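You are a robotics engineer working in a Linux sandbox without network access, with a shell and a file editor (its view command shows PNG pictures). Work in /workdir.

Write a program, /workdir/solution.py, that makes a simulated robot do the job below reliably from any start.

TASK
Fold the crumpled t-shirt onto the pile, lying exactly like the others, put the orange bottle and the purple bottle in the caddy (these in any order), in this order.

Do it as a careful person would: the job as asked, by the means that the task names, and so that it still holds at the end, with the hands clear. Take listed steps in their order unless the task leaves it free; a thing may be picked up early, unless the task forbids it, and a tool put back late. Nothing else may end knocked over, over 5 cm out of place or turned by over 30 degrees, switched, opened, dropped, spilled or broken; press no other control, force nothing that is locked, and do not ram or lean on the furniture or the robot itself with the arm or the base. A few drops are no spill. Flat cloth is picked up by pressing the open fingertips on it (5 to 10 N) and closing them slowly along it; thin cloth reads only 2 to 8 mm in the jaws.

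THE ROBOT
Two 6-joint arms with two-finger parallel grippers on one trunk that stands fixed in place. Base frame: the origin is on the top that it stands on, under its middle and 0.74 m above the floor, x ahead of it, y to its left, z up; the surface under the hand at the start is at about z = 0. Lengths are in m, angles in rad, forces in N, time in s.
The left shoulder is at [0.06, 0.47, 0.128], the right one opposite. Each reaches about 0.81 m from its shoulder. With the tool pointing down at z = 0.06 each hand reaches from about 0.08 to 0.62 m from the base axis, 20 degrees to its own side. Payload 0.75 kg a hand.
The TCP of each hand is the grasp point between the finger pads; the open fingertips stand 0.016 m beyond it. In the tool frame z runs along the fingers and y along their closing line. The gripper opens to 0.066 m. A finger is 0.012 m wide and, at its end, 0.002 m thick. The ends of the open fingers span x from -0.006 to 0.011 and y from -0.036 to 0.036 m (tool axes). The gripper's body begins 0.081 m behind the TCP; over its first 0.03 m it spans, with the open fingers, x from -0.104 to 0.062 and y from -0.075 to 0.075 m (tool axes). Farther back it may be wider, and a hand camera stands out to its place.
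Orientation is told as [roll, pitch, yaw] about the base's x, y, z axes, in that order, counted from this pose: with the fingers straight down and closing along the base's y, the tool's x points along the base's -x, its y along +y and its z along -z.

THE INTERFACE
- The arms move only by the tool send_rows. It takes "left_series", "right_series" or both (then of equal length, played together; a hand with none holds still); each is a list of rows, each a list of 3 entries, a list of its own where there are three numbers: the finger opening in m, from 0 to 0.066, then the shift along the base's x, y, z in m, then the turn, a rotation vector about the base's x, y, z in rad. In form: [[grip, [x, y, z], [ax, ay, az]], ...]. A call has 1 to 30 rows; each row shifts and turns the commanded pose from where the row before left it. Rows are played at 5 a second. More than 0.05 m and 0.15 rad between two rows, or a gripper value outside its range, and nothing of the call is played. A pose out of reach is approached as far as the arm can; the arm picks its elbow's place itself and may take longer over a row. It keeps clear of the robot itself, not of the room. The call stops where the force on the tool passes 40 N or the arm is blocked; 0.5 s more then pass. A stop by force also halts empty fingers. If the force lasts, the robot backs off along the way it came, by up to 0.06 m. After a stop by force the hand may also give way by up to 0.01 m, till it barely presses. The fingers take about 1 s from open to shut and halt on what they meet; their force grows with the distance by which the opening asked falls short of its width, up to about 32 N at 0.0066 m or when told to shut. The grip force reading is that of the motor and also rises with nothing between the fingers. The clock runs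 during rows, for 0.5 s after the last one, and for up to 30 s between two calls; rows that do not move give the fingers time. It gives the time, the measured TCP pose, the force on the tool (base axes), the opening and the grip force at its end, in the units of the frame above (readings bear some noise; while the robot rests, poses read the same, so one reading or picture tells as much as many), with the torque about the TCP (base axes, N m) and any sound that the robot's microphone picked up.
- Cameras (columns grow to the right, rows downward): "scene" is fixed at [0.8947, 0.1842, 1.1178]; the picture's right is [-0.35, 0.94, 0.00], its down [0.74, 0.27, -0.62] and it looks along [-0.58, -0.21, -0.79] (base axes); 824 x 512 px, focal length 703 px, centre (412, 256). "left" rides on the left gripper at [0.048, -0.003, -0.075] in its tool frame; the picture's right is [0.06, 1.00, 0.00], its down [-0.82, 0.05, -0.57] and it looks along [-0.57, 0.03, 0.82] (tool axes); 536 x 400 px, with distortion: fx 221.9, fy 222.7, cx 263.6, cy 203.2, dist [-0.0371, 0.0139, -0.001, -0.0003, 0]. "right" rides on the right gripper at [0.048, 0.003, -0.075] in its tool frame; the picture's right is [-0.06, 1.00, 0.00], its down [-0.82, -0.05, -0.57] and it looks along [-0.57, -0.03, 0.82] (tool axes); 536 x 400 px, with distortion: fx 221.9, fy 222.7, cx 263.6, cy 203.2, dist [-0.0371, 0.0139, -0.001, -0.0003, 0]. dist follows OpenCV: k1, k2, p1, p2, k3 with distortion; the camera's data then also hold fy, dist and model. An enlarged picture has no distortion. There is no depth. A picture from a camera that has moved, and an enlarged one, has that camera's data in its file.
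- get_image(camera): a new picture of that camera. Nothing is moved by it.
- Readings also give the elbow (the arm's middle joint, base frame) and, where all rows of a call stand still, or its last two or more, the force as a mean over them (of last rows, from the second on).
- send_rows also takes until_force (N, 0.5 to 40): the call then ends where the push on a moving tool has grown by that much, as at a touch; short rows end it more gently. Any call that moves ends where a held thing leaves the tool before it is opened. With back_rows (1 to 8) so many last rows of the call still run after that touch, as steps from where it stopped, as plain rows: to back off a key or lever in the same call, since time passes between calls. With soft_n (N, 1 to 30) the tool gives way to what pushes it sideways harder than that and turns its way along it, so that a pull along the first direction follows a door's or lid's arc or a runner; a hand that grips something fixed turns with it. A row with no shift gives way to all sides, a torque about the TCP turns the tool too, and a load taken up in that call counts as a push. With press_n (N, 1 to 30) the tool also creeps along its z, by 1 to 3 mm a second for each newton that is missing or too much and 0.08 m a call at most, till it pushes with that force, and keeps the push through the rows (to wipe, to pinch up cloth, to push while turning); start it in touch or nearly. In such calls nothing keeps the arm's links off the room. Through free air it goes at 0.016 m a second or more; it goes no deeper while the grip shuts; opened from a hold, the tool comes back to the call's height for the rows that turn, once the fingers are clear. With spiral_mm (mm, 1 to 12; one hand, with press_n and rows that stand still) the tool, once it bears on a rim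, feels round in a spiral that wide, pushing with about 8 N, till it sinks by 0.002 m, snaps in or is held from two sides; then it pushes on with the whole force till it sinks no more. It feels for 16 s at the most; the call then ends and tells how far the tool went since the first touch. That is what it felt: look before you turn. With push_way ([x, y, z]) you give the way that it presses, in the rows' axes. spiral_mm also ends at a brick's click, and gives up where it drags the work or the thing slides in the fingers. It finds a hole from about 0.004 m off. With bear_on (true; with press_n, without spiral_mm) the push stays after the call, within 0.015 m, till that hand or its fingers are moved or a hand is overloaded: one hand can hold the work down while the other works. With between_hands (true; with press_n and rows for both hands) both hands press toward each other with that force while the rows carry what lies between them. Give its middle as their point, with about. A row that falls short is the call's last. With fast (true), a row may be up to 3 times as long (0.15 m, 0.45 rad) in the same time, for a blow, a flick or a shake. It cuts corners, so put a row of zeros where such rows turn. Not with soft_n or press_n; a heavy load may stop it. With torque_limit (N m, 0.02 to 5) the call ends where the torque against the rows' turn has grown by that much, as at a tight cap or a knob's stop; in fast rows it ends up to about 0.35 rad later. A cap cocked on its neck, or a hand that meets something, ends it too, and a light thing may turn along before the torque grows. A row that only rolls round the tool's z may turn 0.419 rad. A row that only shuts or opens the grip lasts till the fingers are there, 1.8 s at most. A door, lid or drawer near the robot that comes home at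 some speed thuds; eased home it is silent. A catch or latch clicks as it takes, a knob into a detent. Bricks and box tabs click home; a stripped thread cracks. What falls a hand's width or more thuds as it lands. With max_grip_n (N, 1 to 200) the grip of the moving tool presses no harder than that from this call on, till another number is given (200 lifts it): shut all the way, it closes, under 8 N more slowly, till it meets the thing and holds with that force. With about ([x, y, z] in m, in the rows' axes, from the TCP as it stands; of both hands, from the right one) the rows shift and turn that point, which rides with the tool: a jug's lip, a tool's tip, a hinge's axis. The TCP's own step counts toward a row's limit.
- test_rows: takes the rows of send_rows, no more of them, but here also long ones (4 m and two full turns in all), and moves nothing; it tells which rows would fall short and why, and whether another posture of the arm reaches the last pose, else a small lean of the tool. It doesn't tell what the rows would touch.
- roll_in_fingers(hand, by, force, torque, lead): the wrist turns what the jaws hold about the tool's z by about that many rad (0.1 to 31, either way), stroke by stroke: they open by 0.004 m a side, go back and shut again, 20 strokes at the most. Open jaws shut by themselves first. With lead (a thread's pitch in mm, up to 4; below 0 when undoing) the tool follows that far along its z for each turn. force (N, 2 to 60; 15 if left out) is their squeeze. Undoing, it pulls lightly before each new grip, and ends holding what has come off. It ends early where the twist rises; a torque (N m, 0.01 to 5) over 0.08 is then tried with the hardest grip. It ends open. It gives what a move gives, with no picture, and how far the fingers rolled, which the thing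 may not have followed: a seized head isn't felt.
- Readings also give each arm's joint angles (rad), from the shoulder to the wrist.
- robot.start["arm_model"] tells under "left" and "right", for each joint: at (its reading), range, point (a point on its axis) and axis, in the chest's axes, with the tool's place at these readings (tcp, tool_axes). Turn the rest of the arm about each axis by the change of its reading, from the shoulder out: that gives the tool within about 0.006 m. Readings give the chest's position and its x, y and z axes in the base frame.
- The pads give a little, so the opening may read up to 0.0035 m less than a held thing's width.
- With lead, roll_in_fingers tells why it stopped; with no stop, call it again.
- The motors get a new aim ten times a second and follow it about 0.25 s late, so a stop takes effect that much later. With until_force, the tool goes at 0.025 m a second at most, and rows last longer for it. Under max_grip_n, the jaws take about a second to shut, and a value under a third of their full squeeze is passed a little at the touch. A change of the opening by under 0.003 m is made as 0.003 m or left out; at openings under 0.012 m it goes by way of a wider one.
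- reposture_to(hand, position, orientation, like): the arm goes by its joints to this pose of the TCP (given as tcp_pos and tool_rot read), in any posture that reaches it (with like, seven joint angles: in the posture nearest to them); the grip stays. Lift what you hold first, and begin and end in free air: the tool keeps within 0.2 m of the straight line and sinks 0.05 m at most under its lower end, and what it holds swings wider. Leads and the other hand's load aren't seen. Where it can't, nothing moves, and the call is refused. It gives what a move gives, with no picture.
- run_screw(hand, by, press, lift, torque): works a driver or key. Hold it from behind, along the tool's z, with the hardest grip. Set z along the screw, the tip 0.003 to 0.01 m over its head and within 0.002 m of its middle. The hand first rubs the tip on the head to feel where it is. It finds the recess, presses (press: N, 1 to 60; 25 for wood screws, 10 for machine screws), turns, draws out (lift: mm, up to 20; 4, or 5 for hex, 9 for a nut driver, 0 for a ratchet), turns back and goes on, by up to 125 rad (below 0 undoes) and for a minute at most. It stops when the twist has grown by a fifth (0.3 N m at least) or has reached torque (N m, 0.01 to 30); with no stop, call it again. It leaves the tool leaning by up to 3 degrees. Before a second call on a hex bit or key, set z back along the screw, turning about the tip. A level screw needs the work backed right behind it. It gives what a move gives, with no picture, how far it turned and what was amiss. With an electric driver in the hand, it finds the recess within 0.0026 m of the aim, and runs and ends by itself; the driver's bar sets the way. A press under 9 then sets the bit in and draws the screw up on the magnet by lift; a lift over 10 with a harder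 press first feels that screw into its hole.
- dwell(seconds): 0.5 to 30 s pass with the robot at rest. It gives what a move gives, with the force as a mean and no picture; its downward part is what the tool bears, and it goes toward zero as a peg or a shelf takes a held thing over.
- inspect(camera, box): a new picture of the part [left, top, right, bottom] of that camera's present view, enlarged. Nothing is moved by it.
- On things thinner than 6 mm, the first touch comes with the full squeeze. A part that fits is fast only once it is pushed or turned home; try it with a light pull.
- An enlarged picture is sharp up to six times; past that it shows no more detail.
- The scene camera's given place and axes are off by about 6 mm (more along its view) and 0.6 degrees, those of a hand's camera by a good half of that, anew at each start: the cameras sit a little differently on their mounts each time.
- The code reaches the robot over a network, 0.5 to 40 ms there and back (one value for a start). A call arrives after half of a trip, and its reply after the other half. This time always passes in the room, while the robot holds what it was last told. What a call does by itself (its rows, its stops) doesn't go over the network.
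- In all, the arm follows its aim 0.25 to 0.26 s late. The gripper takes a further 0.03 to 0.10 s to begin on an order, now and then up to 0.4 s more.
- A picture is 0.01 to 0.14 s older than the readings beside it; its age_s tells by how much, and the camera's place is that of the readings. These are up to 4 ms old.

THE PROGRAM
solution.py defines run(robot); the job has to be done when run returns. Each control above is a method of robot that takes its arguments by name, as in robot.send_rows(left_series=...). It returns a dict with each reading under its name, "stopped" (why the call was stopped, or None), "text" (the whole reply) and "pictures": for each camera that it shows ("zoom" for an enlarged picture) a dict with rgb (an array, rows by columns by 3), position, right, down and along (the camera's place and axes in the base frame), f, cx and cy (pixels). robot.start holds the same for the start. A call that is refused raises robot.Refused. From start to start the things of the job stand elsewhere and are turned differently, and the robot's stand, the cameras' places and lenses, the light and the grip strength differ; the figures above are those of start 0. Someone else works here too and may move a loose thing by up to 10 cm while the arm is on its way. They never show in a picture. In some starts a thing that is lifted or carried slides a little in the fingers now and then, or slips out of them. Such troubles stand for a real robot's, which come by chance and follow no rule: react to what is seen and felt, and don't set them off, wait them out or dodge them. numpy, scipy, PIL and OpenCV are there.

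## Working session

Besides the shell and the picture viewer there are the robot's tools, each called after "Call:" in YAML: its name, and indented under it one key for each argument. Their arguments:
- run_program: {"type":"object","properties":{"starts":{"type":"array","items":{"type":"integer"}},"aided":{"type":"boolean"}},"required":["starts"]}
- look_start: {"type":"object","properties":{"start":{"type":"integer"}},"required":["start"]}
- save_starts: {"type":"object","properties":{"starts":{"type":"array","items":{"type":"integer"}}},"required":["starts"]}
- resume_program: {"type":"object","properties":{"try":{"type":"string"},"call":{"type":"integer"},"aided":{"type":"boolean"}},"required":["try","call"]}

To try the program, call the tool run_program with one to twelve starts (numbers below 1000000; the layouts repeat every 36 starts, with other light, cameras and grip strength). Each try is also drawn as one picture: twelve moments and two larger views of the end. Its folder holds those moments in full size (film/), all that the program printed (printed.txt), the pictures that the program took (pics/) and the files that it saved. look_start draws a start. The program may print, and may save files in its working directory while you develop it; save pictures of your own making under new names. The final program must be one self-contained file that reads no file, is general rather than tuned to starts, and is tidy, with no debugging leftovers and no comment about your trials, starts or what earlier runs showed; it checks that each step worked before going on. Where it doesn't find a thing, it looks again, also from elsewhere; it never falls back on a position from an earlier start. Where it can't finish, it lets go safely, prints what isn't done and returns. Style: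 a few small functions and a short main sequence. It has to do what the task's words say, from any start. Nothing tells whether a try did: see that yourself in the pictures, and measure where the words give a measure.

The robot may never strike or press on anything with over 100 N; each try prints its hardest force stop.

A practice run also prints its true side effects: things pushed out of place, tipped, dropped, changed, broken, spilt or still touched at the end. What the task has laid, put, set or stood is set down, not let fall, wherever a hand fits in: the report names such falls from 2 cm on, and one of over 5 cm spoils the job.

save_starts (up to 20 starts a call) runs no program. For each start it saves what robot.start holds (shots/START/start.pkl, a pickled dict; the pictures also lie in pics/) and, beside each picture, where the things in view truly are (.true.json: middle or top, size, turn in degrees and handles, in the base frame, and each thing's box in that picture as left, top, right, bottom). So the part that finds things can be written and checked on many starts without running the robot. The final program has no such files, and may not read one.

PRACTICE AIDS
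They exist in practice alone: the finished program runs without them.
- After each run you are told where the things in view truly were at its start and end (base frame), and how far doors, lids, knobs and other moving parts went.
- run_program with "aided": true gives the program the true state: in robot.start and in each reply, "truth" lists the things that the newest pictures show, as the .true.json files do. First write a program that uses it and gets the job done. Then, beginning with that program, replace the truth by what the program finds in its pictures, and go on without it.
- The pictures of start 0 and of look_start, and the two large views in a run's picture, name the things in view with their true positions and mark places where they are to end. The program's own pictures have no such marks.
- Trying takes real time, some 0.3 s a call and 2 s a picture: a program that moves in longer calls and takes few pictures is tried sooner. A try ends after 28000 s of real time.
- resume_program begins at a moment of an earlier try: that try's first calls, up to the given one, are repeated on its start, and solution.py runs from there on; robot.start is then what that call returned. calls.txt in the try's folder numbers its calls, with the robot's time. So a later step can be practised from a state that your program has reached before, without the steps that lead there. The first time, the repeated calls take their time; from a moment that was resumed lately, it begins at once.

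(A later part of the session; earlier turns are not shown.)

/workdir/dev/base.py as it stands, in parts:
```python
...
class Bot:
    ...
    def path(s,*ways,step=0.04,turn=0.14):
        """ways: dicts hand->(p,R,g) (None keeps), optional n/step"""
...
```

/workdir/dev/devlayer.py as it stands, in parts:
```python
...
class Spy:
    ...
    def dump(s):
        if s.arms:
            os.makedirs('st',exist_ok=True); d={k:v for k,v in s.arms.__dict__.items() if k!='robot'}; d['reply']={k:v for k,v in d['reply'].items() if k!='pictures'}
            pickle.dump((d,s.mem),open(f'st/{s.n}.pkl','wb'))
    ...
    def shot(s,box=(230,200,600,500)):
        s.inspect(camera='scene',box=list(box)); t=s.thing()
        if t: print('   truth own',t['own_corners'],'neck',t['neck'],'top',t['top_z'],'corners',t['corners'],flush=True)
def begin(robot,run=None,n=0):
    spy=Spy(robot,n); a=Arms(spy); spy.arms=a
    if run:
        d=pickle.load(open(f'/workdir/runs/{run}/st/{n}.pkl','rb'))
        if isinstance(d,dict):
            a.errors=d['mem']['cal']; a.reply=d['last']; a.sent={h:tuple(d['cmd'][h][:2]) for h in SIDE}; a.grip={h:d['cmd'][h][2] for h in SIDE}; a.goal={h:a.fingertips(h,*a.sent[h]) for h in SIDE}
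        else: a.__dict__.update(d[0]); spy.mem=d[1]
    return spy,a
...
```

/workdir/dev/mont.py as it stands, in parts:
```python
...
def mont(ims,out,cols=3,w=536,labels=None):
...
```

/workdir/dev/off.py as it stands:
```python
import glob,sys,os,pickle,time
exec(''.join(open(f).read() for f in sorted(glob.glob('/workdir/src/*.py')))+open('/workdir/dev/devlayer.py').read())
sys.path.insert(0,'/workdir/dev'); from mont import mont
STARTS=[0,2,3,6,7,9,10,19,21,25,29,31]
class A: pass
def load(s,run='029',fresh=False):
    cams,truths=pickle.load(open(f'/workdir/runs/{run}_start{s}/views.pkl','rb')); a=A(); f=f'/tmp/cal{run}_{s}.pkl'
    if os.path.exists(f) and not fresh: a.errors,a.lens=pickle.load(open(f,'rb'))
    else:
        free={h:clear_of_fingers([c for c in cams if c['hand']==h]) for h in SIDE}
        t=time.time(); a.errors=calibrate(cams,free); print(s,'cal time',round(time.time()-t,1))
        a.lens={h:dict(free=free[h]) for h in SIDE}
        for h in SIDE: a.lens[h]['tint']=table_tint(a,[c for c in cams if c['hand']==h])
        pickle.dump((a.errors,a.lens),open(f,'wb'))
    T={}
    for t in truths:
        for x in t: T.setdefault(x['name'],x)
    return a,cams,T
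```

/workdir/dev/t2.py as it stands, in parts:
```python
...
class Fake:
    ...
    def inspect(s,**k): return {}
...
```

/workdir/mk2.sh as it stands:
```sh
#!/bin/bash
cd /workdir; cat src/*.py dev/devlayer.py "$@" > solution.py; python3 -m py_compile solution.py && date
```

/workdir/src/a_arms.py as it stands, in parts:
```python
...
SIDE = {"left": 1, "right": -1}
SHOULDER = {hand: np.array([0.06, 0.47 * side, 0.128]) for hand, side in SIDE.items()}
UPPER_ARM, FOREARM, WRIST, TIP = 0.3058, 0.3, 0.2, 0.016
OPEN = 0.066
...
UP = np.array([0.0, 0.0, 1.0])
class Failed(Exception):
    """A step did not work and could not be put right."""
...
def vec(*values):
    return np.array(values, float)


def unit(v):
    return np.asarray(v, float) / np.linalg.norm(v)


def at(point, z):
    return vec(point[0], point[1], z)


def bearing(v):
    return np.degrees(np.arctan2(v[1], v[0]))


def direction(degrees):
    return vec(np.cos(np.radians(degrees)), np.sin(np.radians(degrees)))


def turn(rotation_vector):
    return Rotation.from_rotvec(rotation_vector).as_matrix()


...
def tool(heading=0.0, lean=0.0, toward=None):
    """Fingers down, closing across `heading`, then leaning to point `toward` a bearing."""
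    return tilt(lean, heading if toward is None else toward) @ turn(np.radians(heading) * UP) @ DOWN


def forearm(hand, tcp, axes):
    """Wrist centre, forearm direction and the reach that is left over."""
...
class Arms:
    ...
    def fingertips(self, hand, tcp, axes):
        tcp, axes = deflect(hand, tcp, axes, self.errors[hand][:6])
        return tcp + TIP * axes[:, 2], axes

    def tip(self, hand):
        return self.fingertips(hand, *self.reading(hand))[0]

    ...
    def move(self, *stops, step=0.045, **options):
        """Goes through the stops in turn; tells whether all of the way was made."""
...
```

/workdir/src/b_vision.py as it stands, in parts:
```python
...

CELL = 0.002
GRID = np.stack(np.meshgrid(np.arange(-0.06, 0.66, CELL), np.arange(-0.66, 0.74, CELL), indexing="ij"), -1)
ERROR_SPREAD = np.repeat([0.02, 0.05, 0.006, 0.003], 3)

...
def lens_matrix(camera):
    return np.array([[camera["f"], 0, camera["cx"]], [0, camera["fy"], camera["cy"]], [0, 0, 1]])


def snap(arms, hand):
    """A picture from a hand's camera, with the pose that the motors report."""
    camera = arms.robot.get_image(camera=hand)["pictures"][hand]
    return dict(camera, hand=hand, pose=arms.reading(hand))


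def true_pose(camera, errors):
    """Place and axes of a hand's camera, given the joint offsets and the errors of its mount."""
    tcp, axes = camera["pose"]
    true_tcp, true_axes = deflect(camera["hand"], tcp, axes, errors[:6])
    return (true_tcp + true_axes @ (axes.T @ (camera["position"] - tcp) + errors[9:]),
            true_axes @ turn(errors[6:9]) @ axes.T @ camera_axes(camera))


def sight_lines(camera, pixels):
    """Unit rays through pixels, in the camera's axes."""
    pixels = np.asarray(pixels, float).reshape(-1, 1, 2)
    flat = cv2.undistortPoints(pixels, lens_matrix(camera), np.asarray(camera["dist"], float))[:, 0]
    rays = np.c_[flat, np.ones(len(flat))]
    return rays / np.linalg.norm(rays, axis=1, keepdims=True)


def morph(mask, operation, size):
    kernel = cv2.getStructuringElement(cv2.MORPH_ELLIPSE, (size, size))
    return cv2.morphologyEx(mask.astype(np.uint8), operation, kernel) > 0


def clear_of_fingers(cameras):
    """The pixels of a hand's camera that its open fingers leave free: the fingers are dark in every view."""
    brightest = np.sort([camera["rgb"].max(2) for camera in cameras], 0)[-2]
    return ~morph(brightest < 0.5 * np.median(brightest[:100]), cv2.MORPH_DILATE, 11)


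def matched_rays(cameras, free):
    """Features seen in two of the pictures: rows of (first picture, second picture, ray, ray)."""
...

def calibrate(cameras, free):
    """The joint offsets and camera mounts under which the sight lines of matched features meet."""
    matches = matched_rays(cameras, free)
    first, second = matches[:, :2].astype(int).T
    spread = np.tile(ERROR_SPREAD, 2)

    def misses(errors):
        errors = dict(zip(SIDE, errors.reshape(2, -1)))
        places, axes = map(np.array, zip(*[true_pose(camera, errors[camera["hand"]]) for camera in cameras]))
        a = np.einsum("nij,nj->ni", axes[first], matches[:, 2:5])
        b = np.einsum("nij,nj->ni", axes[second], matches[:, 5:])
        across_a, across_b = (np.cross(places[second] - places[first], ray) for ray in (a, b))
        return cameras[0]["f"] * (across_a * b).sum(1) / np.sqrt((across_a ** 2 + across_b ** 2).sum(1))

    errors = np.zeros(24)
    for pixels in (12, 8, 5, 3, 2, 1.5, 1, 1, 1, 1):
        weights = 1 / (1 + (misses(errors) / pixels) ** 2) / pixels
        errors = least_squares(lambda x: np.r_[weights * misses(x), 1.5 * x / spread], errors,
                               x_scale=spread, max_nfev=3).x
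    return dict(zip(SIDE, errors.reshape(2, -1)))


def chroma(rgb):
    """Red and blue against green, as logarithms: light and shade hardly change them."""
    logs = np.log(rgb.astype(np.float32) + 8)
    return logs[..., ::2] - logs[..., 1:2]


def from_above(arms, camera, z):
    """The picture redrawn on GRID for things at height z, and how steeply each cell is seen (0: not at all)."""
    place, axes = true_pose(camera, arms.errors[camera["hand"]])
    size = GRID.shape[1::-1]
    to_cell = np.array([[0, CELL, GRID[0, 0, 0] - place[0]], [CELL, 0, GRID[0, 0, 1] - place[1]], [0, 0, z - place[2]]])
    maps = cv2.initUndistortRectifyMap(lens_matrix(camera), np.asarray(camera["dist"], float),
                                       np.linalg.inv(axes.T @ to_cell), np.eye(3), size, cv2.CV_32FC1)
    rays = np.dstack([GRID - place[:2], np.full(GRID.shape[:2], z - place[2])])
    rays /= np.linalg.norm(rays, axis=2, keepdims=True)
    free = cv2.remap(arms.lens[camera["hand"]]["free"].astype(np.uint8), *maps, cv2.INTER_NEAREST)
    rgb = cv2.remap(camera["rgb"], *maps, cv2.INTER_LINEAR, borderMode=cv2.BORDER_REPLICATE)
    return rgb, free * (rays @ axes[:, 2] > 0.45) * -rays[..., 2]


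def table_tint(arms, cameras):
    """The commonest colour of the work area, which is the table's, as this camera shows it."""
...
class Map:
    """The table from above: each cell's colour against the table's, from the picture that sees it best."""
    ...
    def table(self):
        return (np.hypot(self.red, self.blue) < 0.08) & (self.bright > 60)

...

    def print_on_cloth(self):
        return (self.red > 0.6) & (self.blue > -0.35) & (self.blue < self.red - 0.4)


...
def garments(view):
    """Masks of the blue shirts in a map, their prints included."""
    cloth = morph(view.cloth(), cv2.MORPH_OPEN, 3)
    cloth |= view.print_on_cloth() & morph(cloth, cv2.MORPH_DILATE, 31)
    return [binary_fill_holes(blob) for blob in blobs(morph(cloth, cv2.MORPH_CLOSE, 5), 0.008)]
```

```bash
cd /workdir && cat > /tmp/a.py <<'EOF'
exec(open('/workdir/dev/off.py').read())
BOARD=vec(0.26,0.21)
def fit_box(points,size,centre,angle):
    def gaps(pose):
        local=abs((points-pose[:2])@np.stack([direction(pose[2]),direction(pose[2]+90)],1))-size/2
        return np.r_[local.max(1),0.02*(pose[:2]-centre)]
    r=least_squares(gaps,[*centre,angle],loss='soft_l1',f_scale=0.002,x_scale=[0.01,0.01,5]); return r.x[:2],r.x[2],np.median(abs(r.fun))
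for s in STARTS:
    a,cams,T=load(s)
    b=T['shirt board']; c=vec(*b['centre'][:2]); ang=b['yaw']-90; o=f'{s:2d}'
    for k in (0,2,4,10):
        v=Map(a,[cams[k]],0.006)
        m=(v.red>0.05)&(v.blue>0.055)&(v.red<0.2)&v.seen&(np.linalg.norm(GRID-c,axis=2)<0.19)&(np.linalg.norm(GRID-SHOULDER['left'][:2],axis=2)>0.115)
        e=morph(m,cv2.MORPH_OPEN,2)&morph(v.table()&~m,cv2.MORPH_DILATE,3)
        if e.sum()<30: o+=' |       -      '; continue
        p,t,r=fit_box(GRID[e],BOARD-CELL,c,ang)
        o+=f' | {(p[0]-c[0])*1000:+3.0f} {(p[1]-c[1])*1000:+3.0f} {t-ang:+.1f} n{e.sum():3d} r{r*1000:.1f}'
    print(o)
EOF
python3 /tmp/a.py
```

```text
 0 |  +5  -2 -1.5 n 62 r1.0 |  +3  +0 +0.0 n 34 r0.9 |  +3  +0 +0.1 n 71 r1.0 |       -      
 2 | +10  -2 -0.8 n 67 r0.9 |  +8  -2 -0.4 n 37 r0.4 |  +8  -1 -0.7 n 61 r0.8 |       -      
 3 |  +5  -4 -2.7 n 45 r0.7 |  +0  +1 +0.3 n 33 r0.3 |  +1  -0 +0.0 n 35 r0.8 |  -0  +1 +0.6 n 32 r0.7
 6 | +11  +1 +0.3 n 77 r0.8 |       -       | +11  +6 +0.2 n160 r0.8 | +11  +2 +0.1 n 43 r0.4
 7 |  +6  +0 +1.0 n 71 r0.9 |  +8  +0 +0.4 n 45 r0.4 | +10  -3 +1.0 n 55 r0.9 |       -      
 9 |  +0  -4 -0.6 n102 r0.8 |  -2  -4 -0.2 n 37 r0.8 |  -0  -5 -0.1 n167 r0.8 |  -1  -8 -1.7 n 51 r1.0
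10 | +15  -2 -0.9 n 73 r0.8 | +14  -1 -0.3 n 35 r0.4 | +13  -1 -0.0 n 55 r0.8 |       -      
19 |  -7  -5 -1.2 n 78 r1.1 |       -       | -10  -7 +0.3 n100 r0.8 |  -6  -4 +0.4 n 58 r0.4
21 |  -5  +0 -0.4 n 55 r0.8 |       -       |  -5  -0 +0.5 n 75 r0.9 |  +5  +8 +3.7 n 42 r1.1
25 |  -1  +2 +1.8 n 54 r1.0 |  +2  +1 +0.6 n 33 r0.7 |  +4  -1 +1.3 n 58 r0.8 |  +5  -9 -2.7 n 42 r0.9
29 |  +7  +1 -0.7 n 62 r0.9 |  +5  +1 +0.9 n 37 r0.9 |  +5  +3 +0.7 n 68 r0.9 |       -      
31 |  -1  -1 -1.1 n 88 r0.5 |  -1  +0 -0.6 n 40 r0.7 |  -1  +1 -0.6 n157 r0.7 |  -1  -0 -0.7 n 63 r0.4
```

```bash
cd /workdir && cat > /tmp/a.py <<'EOF'
exec(open('/workdir/dev/off.py').read())
def project(a,cam,P):
    p,R=true_pose(cam,a.errors[cam['hand']]); q=(np.atleast_2d(P)-p)@R
    return cv2.projectPoints(q,np.zeros(3),np.zeros(3),lens_matrix(cam),np.asarray(cam['dist'],float))[0][:,0]
ims=[];labs=[]
for s in (0,10,19,3):
    a,cams,T=load(s)
    for k in (1,3,5,7):
        cam=cams[k]; K=2; im=cv2.resize(cam['rgb'][:240,60:460,::-1],None,fx=K,fy=K,interpolation=cv2.INTER_CUBIC)
        P=[vec(*T[n]['centre'][:2],z) for n in('orange bottle','purple bottle') for z in(0,0.088)]
        c=T['caddy']; P+=[vec(*(c['centre'][:2]+direction(c['yaw'])*.065*i+direction(c['yaw']+90)*.0425*j),0.04) for i in(-1,1) for j in(-1,1)]
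        for u in project(a,cam,np.array(P)):
            if abs(u).max()<2000: cv2.drawMarker(im,tuple(np.round((u-(60,0))*K+.5).astype(int)),(0,0,255),0,10,1)
        ims.append(im); labs.append(f'{s} {k}')
mont(ims,'/workdir/view/m.png',4,500,labs)
EOF
python3 /tmp/a.py
```

```text
(no output)
```

View /workdir/view/m.png

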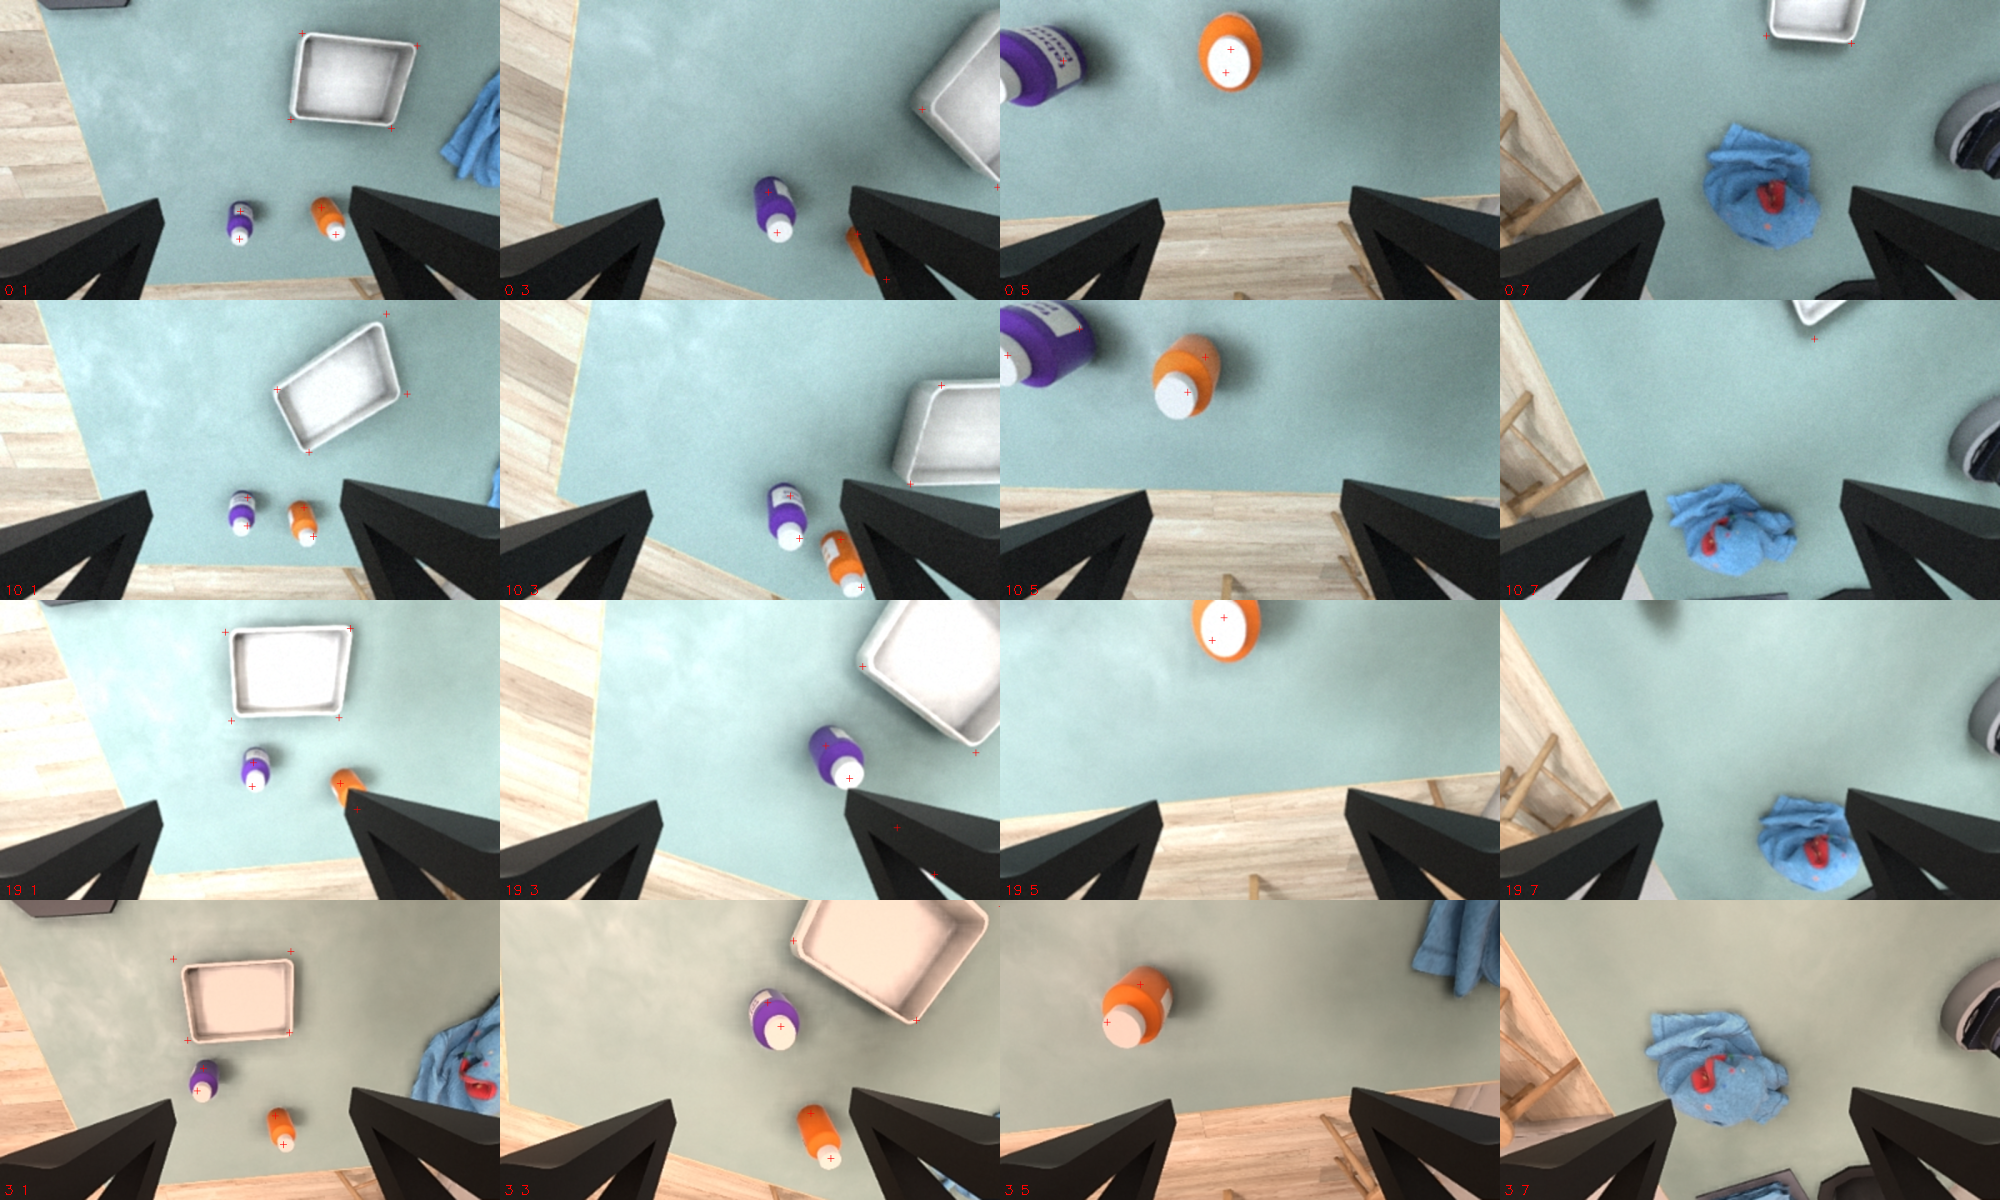

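```bash
cd /workdir && cat > dev/calx.py <<'EOF'
exec(open('/workdir/dev/off.py').read())
def get_matches(s,run='029'):
    a,cams,T=load(s,run); f=f'/tmp/m{run}_{s}.pkl'
    if not os.path.exists(f): pickle.dump(matched_rays(cams,{h:a.lens[h]['free'] for h in SIDE}),open(f,'wb'))
    return a,cams,T,pickle.load(open(f,'rb'))
def geom(cams,errors,M):
    I,J=M[:,:2].astype(int).T
    P,R=map(np.array,zip(*[true_pose(c,errors[c['hand']]) for c in cams]))
    A=np.einsum('nij,nj->ni',R[I],M[:,2:5]); B=np.einsum('nij,nj->ni',R[J],M[:,5:]); t=P[J]-P[I]
    na,nb=np.cross(t,A),np.cross(t,B); e=222*(na*B).sum(1)/np.sqrt((na**2+nb**2).sum(1))
    n=np.cross(A,B); d=(nb*n).sum(1)/(n*n).sum(1)
    return e,P[I]+A*d[:,None],d
EOF
cat > /tmp/a.py <<'EOF'
exec(open('/workdir/dev/calx.py').read())
for s in STARTS:
    a,cams,T,M=get_matches(s); e,X,d=geom(cams,a.errors,M); I,J=M[:,:2].astype(int).T
    inl=(abs(e)<1.5)&(d>0); near=inl&(X[:,2]>-0.03)&(X[:,2]<0.15)&(X[:,0]<0.6)&(abs(X[:,1])<0.8); cross=(I%2)!=(J%2)
    fl=inl&(abs(X[:,2]+0.74)<0.15)
    print(s,len(M),'inl',inl.sum(),'rms',e[inl].std().round(2),'near L',(near&~cross&(I%2==0)).sum(),'R',(near&~cross&(I%2==1)).sum(),'x',(near&cross).sum(),'far x',(inl&~near&cross).sum(),'floor',fl.sum(),np.median(X[fl,2]).round(3), 'table', np.sum(near&(abs(X[:,2])<0.01)))
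EOF
python3 /tmp/a.py
```

```text
0 2056 inl 1013 rms 0.41 near L 165 R 58 x 2 far x 282 floor 512 -0.72 table 26
2 1950 inl 891 rms 0.49 near L 113 R 15 x 4 far x 254 floor 466 -0.73 table 8
3 2331 inl 1181 rms 0.4 near L 146 R 72 x 7 far x 288 floor 558 -0.744 table 36
6 2035 inl 941 rms 0.44 near L 103 R 22 x 10 far x 318 floor 514 -0.716 table 20
7 1913 inl 931 rms 0.41 near L 113 R 30 x 7 far x 279 floor 500 -0.734 table 23
9 1987 inl 903 rms 0.42 near L 220 R 39 x 4 far x 227 floor 385 -0.738 table 22
10 2131 inl 1038 rms 0.44 near L 162 R 21 x 8 far x 303 floor 488 -0.725 table 3
19 2469 inl 1369 rms 0.4 near L 205 R 14 x 11 far x 429 floor 795 -0.753 table 14
21 2023 inl 964 rms 0.39 near L 209 R 32 x 3 far x 232 floor 494 -0.726 table 12
25 2534 inl 1152 rms 0.44 near L 65 R 17 x 10 far x 430 floor 779 -0.737 table 11
29 2656 inl 1477 rms 0.42 near L 103 R 16 x 21 far x 527 floor 893 -0.73 table 17
31 2293 inl 1068 rms 0.42 near L 118 R 22 x 2 far x 341 floor 606 -0.733 table 11
```

```bash
cd /workdir && cat >> dev/calx.py <<'EOF'
BOARD=vec(0.26,0.21)
def fit_box(points,size,centre,angle):
    def gaps(pose):
        local=abs((points-pose[:2])@np.stack([direction(pose[2]),direction(pose[2]+90)],1))-size/2
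        return np.r_[local.max(1),0.02*(pose[:2]-centre)]
    r=least_squares(gaps,[*centre,angle],loss='soft_l1',f_scale=0.002,x_scale=[0.01,0.01,5]); return r.x[:2],r.x[2],np.median(abs(r.fun))
DIRS=np.array([direction(d) for d in range(0,360,15)])
def bottle_err(a,cams,T,name):
    c=vec(*T[name+' bottle']['centre'][:2]); obs=[]
    for cam in cams:
        p,_=true_pose(cam,a.errors[cam['hand']])
        if np.linalg.norm(p[:2]-c)>0.27: continue
        v=Map(a,[cam],0.0)
        m=((v.red>0.45)&(v.blue<-0.35)) if name=='orange' else ((v.red>0.35)&(v.blue>0.45))
        m=morph(m&v.seen&(GRID[...,0]<0.62),cv2.MORPH_OPEN,2)
        q=p[:2]+(c-p[:2])*p[2]/(p[2]-0.03); m&=np.linalg.norm(GRID-q,axis=2)<0.07
        if m.sum()<60 or (morph(m,cv2.MORPH_DILATE,5)&~v.seen).any(): continue
        obs.append((p,(GRID[m]@DIRS.T).max(0)+CELL/2))
    if not obs: return vec(np.nan,np.nan)
    def res(x): return np.concatenate([np.max([DIRS@p[:2]+(DIRS@(x-p[:2])+0.019)*p[2]/(p[2]-z) for z in(0.002,0.06)],0)-h for p,h in obs])
    return least_squares(res,c,loss='soft_l1',f_scale=0.001).x-c
def board_err(a,cams,T):
    b=T['shirt board']; c=vec(*b['centre'][:2]); ang=b['yaw']-90; E=[]
    for cam in cams:
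        if cam['hand']!='left': continue
        v=Map(a,[cam],0.006)
        m=(v.red>0.05)&(v.blue>0.055)&(v.red<0.2)&v.seen&(np.linalg.norm(GRID-c,axis=2)<0.19)&(np.linalg.norm(GRID-SHOULDER['left'][:2],axis=2)>0.115)
        E.append(GRID[morph(m,cv2.MORPH_OPEN,2)&morph(v.table()&~m,cv2.MORPH_DILATE,3)])
    p,t,r=fit_box(np.vstack(E),BOARD-CELL,c,ang); return p-c
def report(a,cams,T): return np.r_[board_err(a,cams,T),bottle_err(a,cams,T,'orange'),bottle_err(a,cams,T,'purple')]*1000
def cal2(cameras,matches,planes=(-0.74,),spread=ERROR_SPREAD,prior=1.5):
    first,second=matches[:,:2].astype(int).T; spread=np.tile(spread,2)
    def misses(errors):
        errors=dict(zip(SIDE,errors.reshape(2,-1)))
        places,axes=map(np.array,zip(*[true_pose(camera,errors[camera['hand']]) for camera in cameras]))
        a=np.einsum('nij,nj->ni',axes[first],matches[:,2:5]); b=np.einsum('nij,nj->ni',axes[second],matches[:,5:])
        across_a,across_b=(np.cross(places[second]-places[first],ray) for ray in (a,b))
        out=[(across_a*b).sum(1)/np.sqrt((across_a**2+across_b**2).sum(1))]
        for z in planes:
            to=places[first]+a*((z-places[first,2])/np.minimum(a[:,2],-0.05))[:,None]-places[second]
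            out.append((np.cross(to/np.linalg.norm(to,axis=1,keepdims=True),b)*across_b).sum(1)/np.linalg.norm(across_b,axis=1)/1.4)
        return cameras[0]['f']*np.array(out)
    errors=np.zeros(len(spread))
    for k,pixels in enumerate((12,8,5,3,2,1.5,1,1,1,1,1,1)):
        m=misses(errors); m[1:]=np.hypot(m[1:],m[0])
        weights=1/(1+(m/pixels)**2)/pixels
        errors=least_squares(lambda x:np.r_[(weights*misses(x)).ravel(),prior*x/spread],errors,x_scale=spread,max_nfev=3).x
    return dict(zip(SIDE,errors.reshape(2,-1)))
EOF
cat > /tmp/a.py <<'EOF'
exec(open('/workdir/dev/calx.py').read())
R=[]
for s in STARTS:
    a,cams,T,M=get_matches(s); r=[report(a,cams,T)]
    for planes in ((-0.74,),(-0.74,0.)):
        a.errors=cal2(cams,M,planes); r.append(report(a,cams,T))
    R.append(r); print(s,' | '.join(' '.join(f'{x:+3.0f}' for x in y) for y in r))
print(np.sqrt(np.nanmean(np.array(R)**2,0)).round(1))
EOF
python3 /tmp/a.py
```

```text
0  +5  -2  -2  +3  -2  +1 |  +5  -1  -1  +2  -0  +1 |  +6  -5  -1  +2  +0  +2
2  +9  -2  -2  -8  -4  -7 |  +8  -2  +1  -8  -2  -7 |  +8  -2  +0  -7  -2  -6
3  +1  +0  +6  +6  +7  +5 |  +1  -0  +6  +6  +6  +4 |  +0  -1  +5  +6  +6  +5
6 +11  +3  -1  -3  +6  -1 | +10  +1  -1  -3  +5  +1 | +10  -0  -4  -4  +4  -1
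7  +9  -1  +8  +2  +7  +3 | +10  -0  +8  +3  +7  +3 | +10  -1  +7  +4  +7  +3
9  -0  -4  +0  -1  -3  -3 |  -0  -3  +2  -2  -1  -2 |  -0  -4  +1  -2  -2  -2
10 +14  -1  +5  -7  +5  -7 | +14  -2  +5  -7  +5  -8 | +13  -1  +5  -7  +5  -8
19  -8  -4 -14 +11  -3  +3 |  -8  -3 -11  +7  -2  +1 |  -8  -3 -10  +9  +0  +2
21  -4  -1  -5  +3  -4  +3 |  -4  -0  -6  +3  -5  +4 |  -4  -3  -6  +3  -5  +4
25  +2  -0  +4  +7  +9  +7 |  +4  -1  +3  +5  +7  +6 |  +4  -1  +3  +3  +5  +4
29  +7  +1  +2  -2  -2  -0 |  +7  +1  +2  -1  -1  -0 |  +6  +1  +1  -1  -2  +0
31  -1  -0  -0  +3  -1  +2 |  -1  -1  +1  +2  -1  +1 |  -1  -0  +0  +3  -1  +2
[[7.4 2.3 5.5 5.4 5.  4.3]
 [7.4 1.6 5.1 4.6 4.3 4.2]
 [7.2 2.4 4.7 4.9 4.  3.9]]
```

```bash
cd /workdir && cat >> dev/calx.py <<'EOF'
def landmarks(a,cams,T):
    out=[]
    for k,cam in enumerate(cams):
        p,R=true_pose(cam,a.errors[cam['hand']])
        for n in('orange','purple'):
            if n+' bottle' not in T: continue
            e=bottle_err(a,[cam],T,n); c=vec(*T[n+' bottle']['centre'][:2],0.04)
            if np.isfinite(e[0]): out.append((k,unit((c+at(e,0)-p)@R),c))
        if cam['hand']=='left' and k in(0,4):
            b=T['shirt board']; c=vec(*b['centre'][:2])+direction(b['yaw']-90)*-0.12; e=board_err(a,[cam],T)
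            out.append((k,unit((at(c+e,0.006)-p)@R),at(c,0.006)))
    return out
def cal3(cameras,matches,marks,start,lw=1.0,spread=ERROR_SPREAD,prior=1.5):
    first,second=matches[:,:2].astype(int).T; spread=np.tile(spread,2)
    K=[m[0] for m in marks]; ray=np.array([m[1] for m in marks]); X=np.array([m[2] for m in marks])
    def misses(errors):
        errors=dict(zip(SIDE,errors.reshape(2,-1)))
        places,axes=map(np.array,zip(*[true_pose(camera,errors[camera['hand']]) for camera in cameras]))
        a=np.einsum('nij,nj->ni',axes[first],matches[:,2:5]); b=np.einsum('nij,nj->ni',axes[second],matches[:,5:])
        across_a,across_b=(np.cross(places[second]-places[first],ray) for ray in (a,b))
        return 222*(across_a*b).sum(1)/np.sqrt((across_a**2+across_b**2).sum(1)),np.cross(np.einsum('nij,nj->ni',axes[K],ray),X-places[K])*1000
    errors=np.r_[start['left'],start['right']]
    for pixels in (2,1,1,1):
        weights=1/(1+(misses(errors)[0]/pixels)**2)/pixels
        def f(x): m,l=misses(x); return np.r_[weights*m,lw*l.ravel(),prior*x/spread]
        r=least_squares(f,errors,x_scale=spread,max_nfev=3); errors=r.x
    m,l=misses(errors)
    return dict(zip(SIDE,errors.reshape(2,-1))),np.sum(m**2/(1+m**2)),np.sqrt(np.mean((l**2).sum(1))),np.linalg.inv(r.jac.T@r.jac)
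EOF
cat > /tmp/a.py <<'EOF'
exec(open('/workdir/dev/calx.py').read())
for s in (2,7,10,19,25,31):
    a,cams,T,M=get_matches(s); L=landmarks(a,cams,T)
    for lw in(0,3.):
        e,cost,l,C=cal3(cams,M,L,a.errors,lw)
        print(s,lw,'cost %.0f lm %.1f'%(cost,l),*[f'{np.degrees(e[h][:9]).round(1)} {(e[h][9:]*1000).round(0)}' for h in SIDE])
        if lw==0: print('     sd',np.degrees(np.sqrt(np.diag(C))[:9]).round(2))
EOF
python3 /tmp/a.py
```

```text
2 0 cost 1155 lm 8.3 [-0.2  0.2 -0.1 -1.8 -2.1  4.1  0.  -0.3  0.1] [ 2. -3. -1.] [ 1.2  0.  -0.  -5.7  0.2 -1.8 -0.1 -0.4 -0. ] [-4.  1.  1.]
     sd [0.19 0.25 0.29 0.05 0.21 0.26 0.07 0.09 0.23]
2 3.0 cost 1182 lm 0.3 [ 0.5 -0.6  0.1 -1.7 -1.5  3.6 -0.  -0.3  0.1] [ 6. -3.  3.] [ 2.   0.6 -0.9 -5.7  0.5 -1.9 -0.1 -0.4 -0.1] [-6.  2.  1.]
7 0 cost 1050 lm 7.2 [-0.2 -0.1 -0.2  0.1 -2.3 -0.7  0.  -0.1  0. ] [ 5. -2. -2.] [-0.8 -0.  -0.1  1.9 -1.1 -0.1  0.2 -0.   0. ] [-2. -1.  1.]
     sd [0.18 0.26 0.28 0.05 0.19 0.26 0.06 0.09 0.23]
7 3.0 cost 1083 lm 0.6 [-0.6 -0.6  0.2  0.2 -2.  -1.1 -0.1 -0.1  0. ] [ 6. -3. -5.] [-0.4 -0.7  1.2  1.8 -1.9  0.3  0.2 -0.1  0. ] [ 2. -2.  3.]
10 0 cost 1182 lm 9.8 [-0.1 -0.2  0.1 -1.8 -2.7  0.2  0.  -0.  -0. ] [-2.  1.  1.] [-0.3 -0.1 -0.4 -0.2 -1.2 -4.8  0.3 -0.4 -0.1] [-1.  0. -1.]
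     sd [0.15 0.23 0.25 0.04 0.17 0.25 0.06 0.08 0.23]
10 3.0 cost 1273 lm 0.5 [ 0.  -1.  -0.6 -1.7 -1.2 -0.6 -0.1  0.  -0. ] [4. 1. 7.] [ 0.2 -0.5  0.9 -0.1 -2.1 -4.7  0.3 -0.5 -0.1] [-0.  4. -2.]
19 0 cost 1206 lm 9.7 [ 1.3  0.5  0.4 -3.8  1.1 -2.1 -0.2  0.2 -0. ] [ 4. -0. -1.] [ 1.   0.8  0.4 -1.2 -1.9  3.9 -0.   0.2  0. ] [ 2.  1. -1.]
     sd [0.18 0.21 0.22 0.04 0.16 0.25 0.06 0.08 0.23]
19 3.0 cost 1335 lm 1.1 [ 1.7  0.1  0.4 -3.6  0.8 -0.9 -0.1 -0.1 -0. ] [ 3.  3. -1.] [ 0.1 -0.6  0.8 -1.2 -1.2  3.9  0.3 -0.4 -0. ] [-3.  6.  3.]
25 0 cost 1475 lm 9.1 [-0.3  0.3 -0.4  2.   0.4 -3.2 -0.4  0.2 -0. ] [ 3. -1.  0.] [-0.   0.3  0.   0.9 -1.2  2.5  0.4  0.2  0. ] [ 0. -1. -1.]
     sd [0.16 0.25 0.3  0.05 0.18 0.26 0.05 0.07 0.23]
25 3.0 cost 1486 lm 0.7 [-1.1 -0.3 -0.2  2.   0.3 -3.4 -0.5  0.  -0. ] [ 3. -3. -4.] [-0.  -1.3  1.   0.8 -1.   2.8  0.4 -0.   0.1] [ 7. -2. -6.]
31 0 cost 1308 lm 3.6 [-0.7 -0.1  0.1  1.4  0.6 -1.4 -0.2 -0.3 -0. ] [-4.  1.  0.] [ 0.4  0.4 -0.2 -1.7  1.8 -1.6  0.   0.1 -0. ] [ 3. -0. -0.]
     sd [0.19 0.23 0.27 0.04 0.2  0.26 0.05 0.09 0.23]
31 3.0 cost 1324 lm 1.0 [-0.9 -0.3 -0.   1.5  0.6 -1.4 -0.2 -0.5 -0. ] [-3.  1.  1.] [-0.   0.6 -0.8 -1.8  2.2 -1.8  0.1 -0.3 -0. ] [ 7.  1. -3.]
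```

```bash
cd /workdir && cat > /tmp/a.py <<'EOF'
exec(open('/workdir/dev/calx.py').read())
_tp=true_pose
def true_pose(camera,errors):
    e=errors[:12].copy()
    if len(errors)>12:
        h=camera['hand']; tcp,axes=camera['pose']; wrist,along,_=forearm(h,tcp,axes); d=unit(at(wrist-SHOULDER[h],0))
        r_e=(wrist-FOREARM*along-SHOULDER[h])@d; r_f=FOREARM*along@d; r_t=0.12*axes[:,2]@d
        m3=1.6*r_f+0.9*r_t; m2=m3+3.0*r_e
        e[1]+=errors[12]*m2; e[2]+=errors[13]*m3; e[4]+=errors[14]*r_t*8; e[3]+=errors[15]*8*0.12*axes[:,2]@np.cross(UP,d)
    return _tp(camera,e)
SP=np.r_[ERROR_SPREAD,0.02,0.02,0.02,0.02]
K=[]
for s in STARTS:
    a,cams,T,M=get_matches(s); L=landmarks(a,cams,T); o=f'{s}'
    for lw in(0,3.):
        e,cost,l,C=cal3(cams,M,L,a.errors,lw); o+=' | %.0f lm %.1f'%(cost,l)
    for lw in(0,3.):
        e,cost,l,C=cal3(cams,M,L,{h:np.r_[a.errors[h],0,0,0,0] for h in SIDE},lw,SP); o+=' | %.0f lm %.1f'%(cost,l)
    print(o,*[np.degrees(e[h][[1,2,12,13,14,15]]).round(1) for h in SIDE]); K+=[np.degrees(e[h][[1,2,12,13,14,15]]) for h in SIDE]
print(np.mean(K,0),np.std(K,0))
EOF
python3 /tmp/a.py
```

```text
0 | 1122 lm 3.4 | 1147 lm 0.6 | 1120 lm 3.3 | 1147 lm 0.5 [-1.   0.5  0.1  0.2 -0.2 -0.3] [-0.6  0.9  0.2  0.1 -0.5  0.6]
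2 | 1155 lm 8.3 | 1182 lm 0.3 | 1148 lm 9.2 | 1179 lm 0.3 [-0.8  0.3  0.2 -0.5  0.1 -0.2] [ 0.7 -0.5  0.1 -0.4 -0.6  0.6]
3 | 1239 lm 6.6 | 1311 lm 0.6 | 1236 lm 6.0 | 1303 lm 0.6 [-1.   0.4  0.2  0.5 -0.3  0.2] [-1.5  1.4  0.3  0.4  0.4  0.8]
6 | 1169 lm 7.4 | 1254 lm 0.7 | 1165 lm 7.4 | 1243 lm 0.7 [-1.1  0.1  0.3  0.1 -1.3 -0.8] [-0.9  0.5  0.1  0.5 -0.4  0. ]
7 | 1050 lm 7.2 | 1083 lm 0.6 | 1049 lm 7.1 | 1082 lm 0.5 [-0.9  0.1  0.2  0.3  0.1 -0.4] [-0.8  1.3  0.2 -0.  -0.4  0.9]
9 | 1150 lm 3.8 | 1182 lm 0.6 | 1149 lm 3.8 | 1179 lm 0.5 [-0.9  0.4  0.1  0.6  0.3 -0.2] [-0.5  0.5  0.1 -0.1  0.1  0.3]
10 | 1182 lm 9.8 | 1273 lm 0.5 | 1180 lm 9.9 | 1262 lm 0.5 [-1.5 -0.2  0.5 -0.5 -0.9 -0.3] [-0.5  0.7 -0.   0.5 -0.3 -0.5]
19 | 1206 lm 9.7 | 1335 lm 1.1 | 1200 lm 8.8 | 1303 lm 0.9 [ 0.6  0.2 -0.2  0.2  0.5 -0. ] [-0.7  0.9  0.5 -0.3 -1.4 -1.4]
21 | 1123 lm 5.8 | 1166 lm 0.7 | 1121 lm 5.9 | 1163 lm 0.6 [ 0.5 -0.6 -0.2  0.2  0.6 -0.4] [ 0.5  0.3  0.2 -0.9 -0.3 -0.1]
25 | 1475 lm 9.1 | 1486 lm 0.7 | 1470 lm 8.7 | 1484 lm 0.7 [-0.4 -0.1  0.1 -0.1  0.3 -0. ] [-1.3  0.6  0.1  0.9 -0.1  0.1]
29 | 1304 lm 4.4 | 1333 lm 0.5 | 1298 lm 4.3 | 1319 lm 0.5 [-1.1  0.3  0.2  0.4  0.3 -0.8] [-0.3  0.2  0.1 -0.6  0.4  0.6]
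31 | 1308 lm 3.6 | 1324 lm 1.0 | 1307 lm 3.7 | 1323 lm 0.9 [-0.2 -0.2 -0.1  0.2  0.2  0.2] [ 0.5 -0.1  0.2 -1.2  0.   0.2]
[-0.558  0.331  0.149  0.013 -0.149 -0.044] [0.663 0.486 0.176 0.496 0.527 0.534]
```

```bash
cd /workdir && python3 - <<'EOF'
s=open('src/b_vision.py').read()
old=s[s.index('def calibrate('):s.index('def chroma(')]
new='''def calibrate(cameras, free):
    """The joint offsets and camera mounts under which the sight lines of matched features meet,
    those of the floor's features at the floor's height."""
    matches = matched_rays(cameras, free)
    first, second = matches[:, :2].astype(int).T
    spread = np.tile(ERROR_SPREAD, 2)

    def misses(errors):
        errors = dict(zip(SIDE, errors.reshape(2, -1)))
        places, axes = map(np.array, zip(*[true_pose(camera, errors[camera["hand"]]) for camera in cameras]))
        a = np.einsum("nij,nj->ni", axes[first], matches[:, 2:5])
        b = np.einsum("nij,nj->ni", axes[second], matches[:, 5:])
        across_a, across_b = (np.cross(places[second] - places[first], ray) for ray in (a, b))
        apart = (across_a * b).sum(1) / np.sqrt((across_a ** 2 + across_b ** 2).sum(1))
        on_floor = places[first] + a * ((FLOOR - places[first, 2]) / np.minimum(a[:, 2], -0.05))[:, None]
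        off_floor = (np.cross(unit(on_floor - places[second]), b) * unit(across_b)).sum(1) / np.sqrt(2)
        return cameras[0]["f"] * np.array([apart, off_floor])

    errors = np.zeros(24)
    for pixels in (12, 8, 5, 3, 2, 1.5, 1, 1, 1, 1):
        weights = 1 / (1 + np.cumsum(misses(errors) ** 2, 0) / pixels ** 2) / pixels
        errors = least_squares(lambda x: np.r_[(weights * misses(x)).ravel(), 1.5 * x / spread], errors,
                               x_scale=spread, max_nfev=3).x
    return dict(zip(SIDE, errors.reshape(2, -1)))


'''
s=s.replace(old,new).replace('CELL = 0.002\n','CELL = 0.002\nFLOOR = -0.74\n')
s=s.replace('''    rays = np.c_[flat, np.ones(len(flat))]
    return rays / np.linalg.norm(rays, axis=1, keepdims=True)''','''    return unit(np.c_[flat, np.ones(len(flat))])''')
s=s.replace('''    rays = np.dstack([GRID - place[:2], np.full(GRID.shape[:2], z - place[2])])
    rays /= np.linalg.norm(rays, axis=2, keepdims=True)
''','''    rays = unit(np.dstack([GRID - place[:2], np.full(GRID.shape[:2], z - place[2])]))
''')
s=s.replace('''    def print_on_cloth(self):''','''    def board(self):
        return (self.red > 0.05) & (self.red < 0.2) & (self.blue > 0.055) & self.seen

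    def print_on_cloth(self):''')
open('src/b_vision.py','w').write(s)
s=open('src/a_arms.py').read()
s=s.replace("return np.asarray(v, float) / np.linalg.norm(v)","return np.asarray(v, float) / np.linalg.norm(v, axis=-1, keepdims=True)")
s=s.replace('''def turn(rotation_vector):''','''def frame(degrees):
    """Columns along and across a bearing."""
    return np.stack([direction(degrees), direction(degrees + 90)], 1)


def turn(rotation_vector):''')
open('src/a_arms.py','w').write(s)
EOF
cat > src/c_finding.py <<'EOF'


# ---------------------------------------------------------------- finding things

BOARD = vec(0.26, 0.21)
SURVEY = [((0.23, 0.48, 0.33, 0, 0), (0.24, -0.27, 0.33, 0, 0)),
          ((0.36, 0.38, 0.21, -30, 0), (0.36, -0.36, 0.21, 30, 0)),
          ((0.32, 0.27, 0.29, -90, 13), (0.32, -0.11, 0.29, 90, 13)),
          ((0.17, 0.26, 0.22, -45, 10), (0.17, -0.11, 0.22, 45, 10)),
          ((0.19, 0.31, 0.27, -10, 0), (0.19, 0.08, 0.27, 0, 0)),
          ((0.19, 0.11, 0.27, 0, 0), (0.19, -0.12, 0.27, 10, 0)),
          ((0.31, 0.08, 0.24, 0, 0), (0.42, -0.17, 0.19, 0, 10)),
          ((0.42, 0.31, 0.19, 0, 10), (0.31, 0.06, 0.24, 0, 0))]


def look(arms, **views):
    """Takes each named hand to its (x, y, z, heading, lean), and a picture from there."""
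    arms.move({hand: (vec(*view[:3]), tool(*view[3:]), OPEN) for hand, view in views.items()},
              dict.fromkeys(views, ()))
    return [snap(arms, hand) for hand in views]


def survey(arms):
    """Looks over the table with both hands and calibrates them on what they saw."""
    arms.move({hand: (at(arms.tip(hand), 0.3), None, OPEN) for hand in SIDE})
    cameras = [camera for left, right in SURVEY for camera in look(arms, left=left, right=right)]
    own = {hand: [camera for camera in cameras if camera["hand"] == hand] for hand in SIDE}
    arms.lens = {hand: {"free": clear_of_fingers(own[hand])} for hand in SIDE}
    arms.errors = calibrate(cameras, {hand: arms.lens[hand]["free"] for hand in SIDE})
    for hand in SIDE:
        arms.lens[hand]["tint"] = table_tint(arms, own[hand])
        arms.goal[hand] = arms.fingertips(hand, *arms.sent[hand])
    return cameras


def near(point, radius):
    return np.linalg.norm(GRID - point[:2], axis=2) < radius


def fit_board(arms, cameras, guess):
    """The pose (x, y, bearing of the long side) of the board under the pile, from its edges on the table."""
    edges = []
    for camera in cameras:
        view = Map(arms, [camera], 0.006)
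        board = morph(view.board() & near(guess, 0.22) & ~near(SHOULDER["left"], 0.11), cv2.MORPH_OPEN, 2)
        edges.append(GRID[board & morph(view.table() & ~view.board(), cv2.MORPH_DILATE, 3)])
    edges = np.vstack(edges)

    def gaps(pose):
        return (abs((edges - pose[:2]) @ frame(pose[2])) - (BOARD - CELL) / 2).max(1)

    fits = [least_squares(gaps, guess + vec(0, 0, turned), loss="soft_l1", f_scale=0.002, x_scale=[1, 1, 500])
            for turned in (-20, 0, 20) if len(edges) > 40]
    best = min(fits, key=lambda fit: fit.cost, default=None)
    return best.x if best and np.median(abs(best.fun)) < 0.003 else None


def find_board(arms, guess):
    """Looks at the board from behind its two sides."""
    cameras = []
    for aside in (-0.07, 0.07):
        place = guess[:2] + frame(guess[2]) @ vec(-0.12, aside)
        cameras += look(arms, left=(max(place[0], 0.16), place[1], 0.31, guess[2], 0))
    pose = fit_board(arms, cameras, guess)
    if pose is None:
        raise Failed("the pile's board is not to be seen")
    return pose
EOF
cat > src/d_board.py <<'EOF'


# ---------------------------------------------------------------- sliding the pile

GYRATION = 0.14


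def push_board(arms, pose, goal):
    """Slides the board along one arc from pose to goal, with both open fingertips against an edge."""
    chord, turned = goal[:2] - pose[:2], goal[2] - pose[2]
    side = max((-90, 0, 90, 180), key=lambda side: chord @ direction(pose[2] + turned / 2 + side))
    ahead, aside = chord @ frame(pose[2] + turned / 2 + side)
    depth = BOARD[side // 90 % 2] / 2
    room = BOARD.sum() / 2 - depth - 0.045
    offset = np.clip(-(GYRATION ** 2 * np.radians(turned) + depth * aside) / ahead, -room, room)

    def stop(part, gap, z):
        angle = pose[2] + turned * part + side
        centre = pose[:2] + frame(turned * (part - 1) / 2) @ chord * part
        heading = angle if -135 < angle < 45 else angle - 180
        return {"left": (at(centre + frame(angle) @ vec(-depth - gap, offset), z), tool(heading, 22, angle), OPEN)}

    arms.move(stop(0, 0.04, 0.15), stop(0, 0.028, 0.05), stop(0, 0.028, 0.012))
    arms.move(stop(0, 0.028, 0), {"left": ()}, {"left": ()}, step=0.006, press_n=3)
    arms.move(*[stop(part, 0.004, 0) for part in np.linspace(0, 1, 7)], {"left": ()}, step=0.014, press_n=3)
    arms.move(stop(1, 0.03, 0.02), stop(1, 0.05, 0.16))
EOF
cat > dev/e25.py <<'EOF'
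def run(robot):
    spy,arms=begin(robot); cams=survey(arms); pickle.dump((cams,[spy.truth]+[robot.start['truth']]),open('views.pkl','wb'))
    v=Map(arms,cams[:1],0.045); m=max(garments(v),key=lambda m:GRID[m][:,1].mean())
    home=find_board(arms,vec(*GRID[m].mean(0),0)); tr=lambda:[(t['centre'][:2],t['yaw']-90) for t in spy.truth if t['name'] in('shirt board','folded t-shirt')]
    print('> home',home,tr())
    goal=vec(0.29,0.29,np.clip(home[2],-8,3))
    push_board(arms,home,goal); spy.inspect(camera='scene',box=[400,200,824,512])
    p=find_board(arms,goal); print('> out',goal,p,tr())
    push_board(arms,p,home)
    p=find_board(arms,home); print('> back',p,tr())
EOF
sed -i 's/                print(o,ex or .., *flush=True)/                log(o,ex or "")/' dev/devlayer.py
sed -i "s/if t: print('   truth own'/if t: log('   truth own'/; s/,'corners',t\['corners'\],flush=True)/,'corners',t['corners'])/" dev/devlayer.py
cat >> dev/devlayer.py <<'EOF'
def log(*a):
    with open('log.txt','a') as f: print(*a,file=f)
_print=print
def print(*a,**k):
    _print(*a,**k)
    if 'file' not in k: log(*a)
EOF
grep -n "log(" dev/devlayer.py | cut -c1-150; ./mk2.sh dev/e25.py
```

```text
16:                log(o,ex or "")
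26:        if t: log('   truth own',t['own_corners'],'neck',t['neck'],'top',t['top_z'],'corners',t['corners'])
54:def log(*a):
59:    if 'file' not in k: log(*a)
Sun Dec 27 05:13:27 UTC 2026
```

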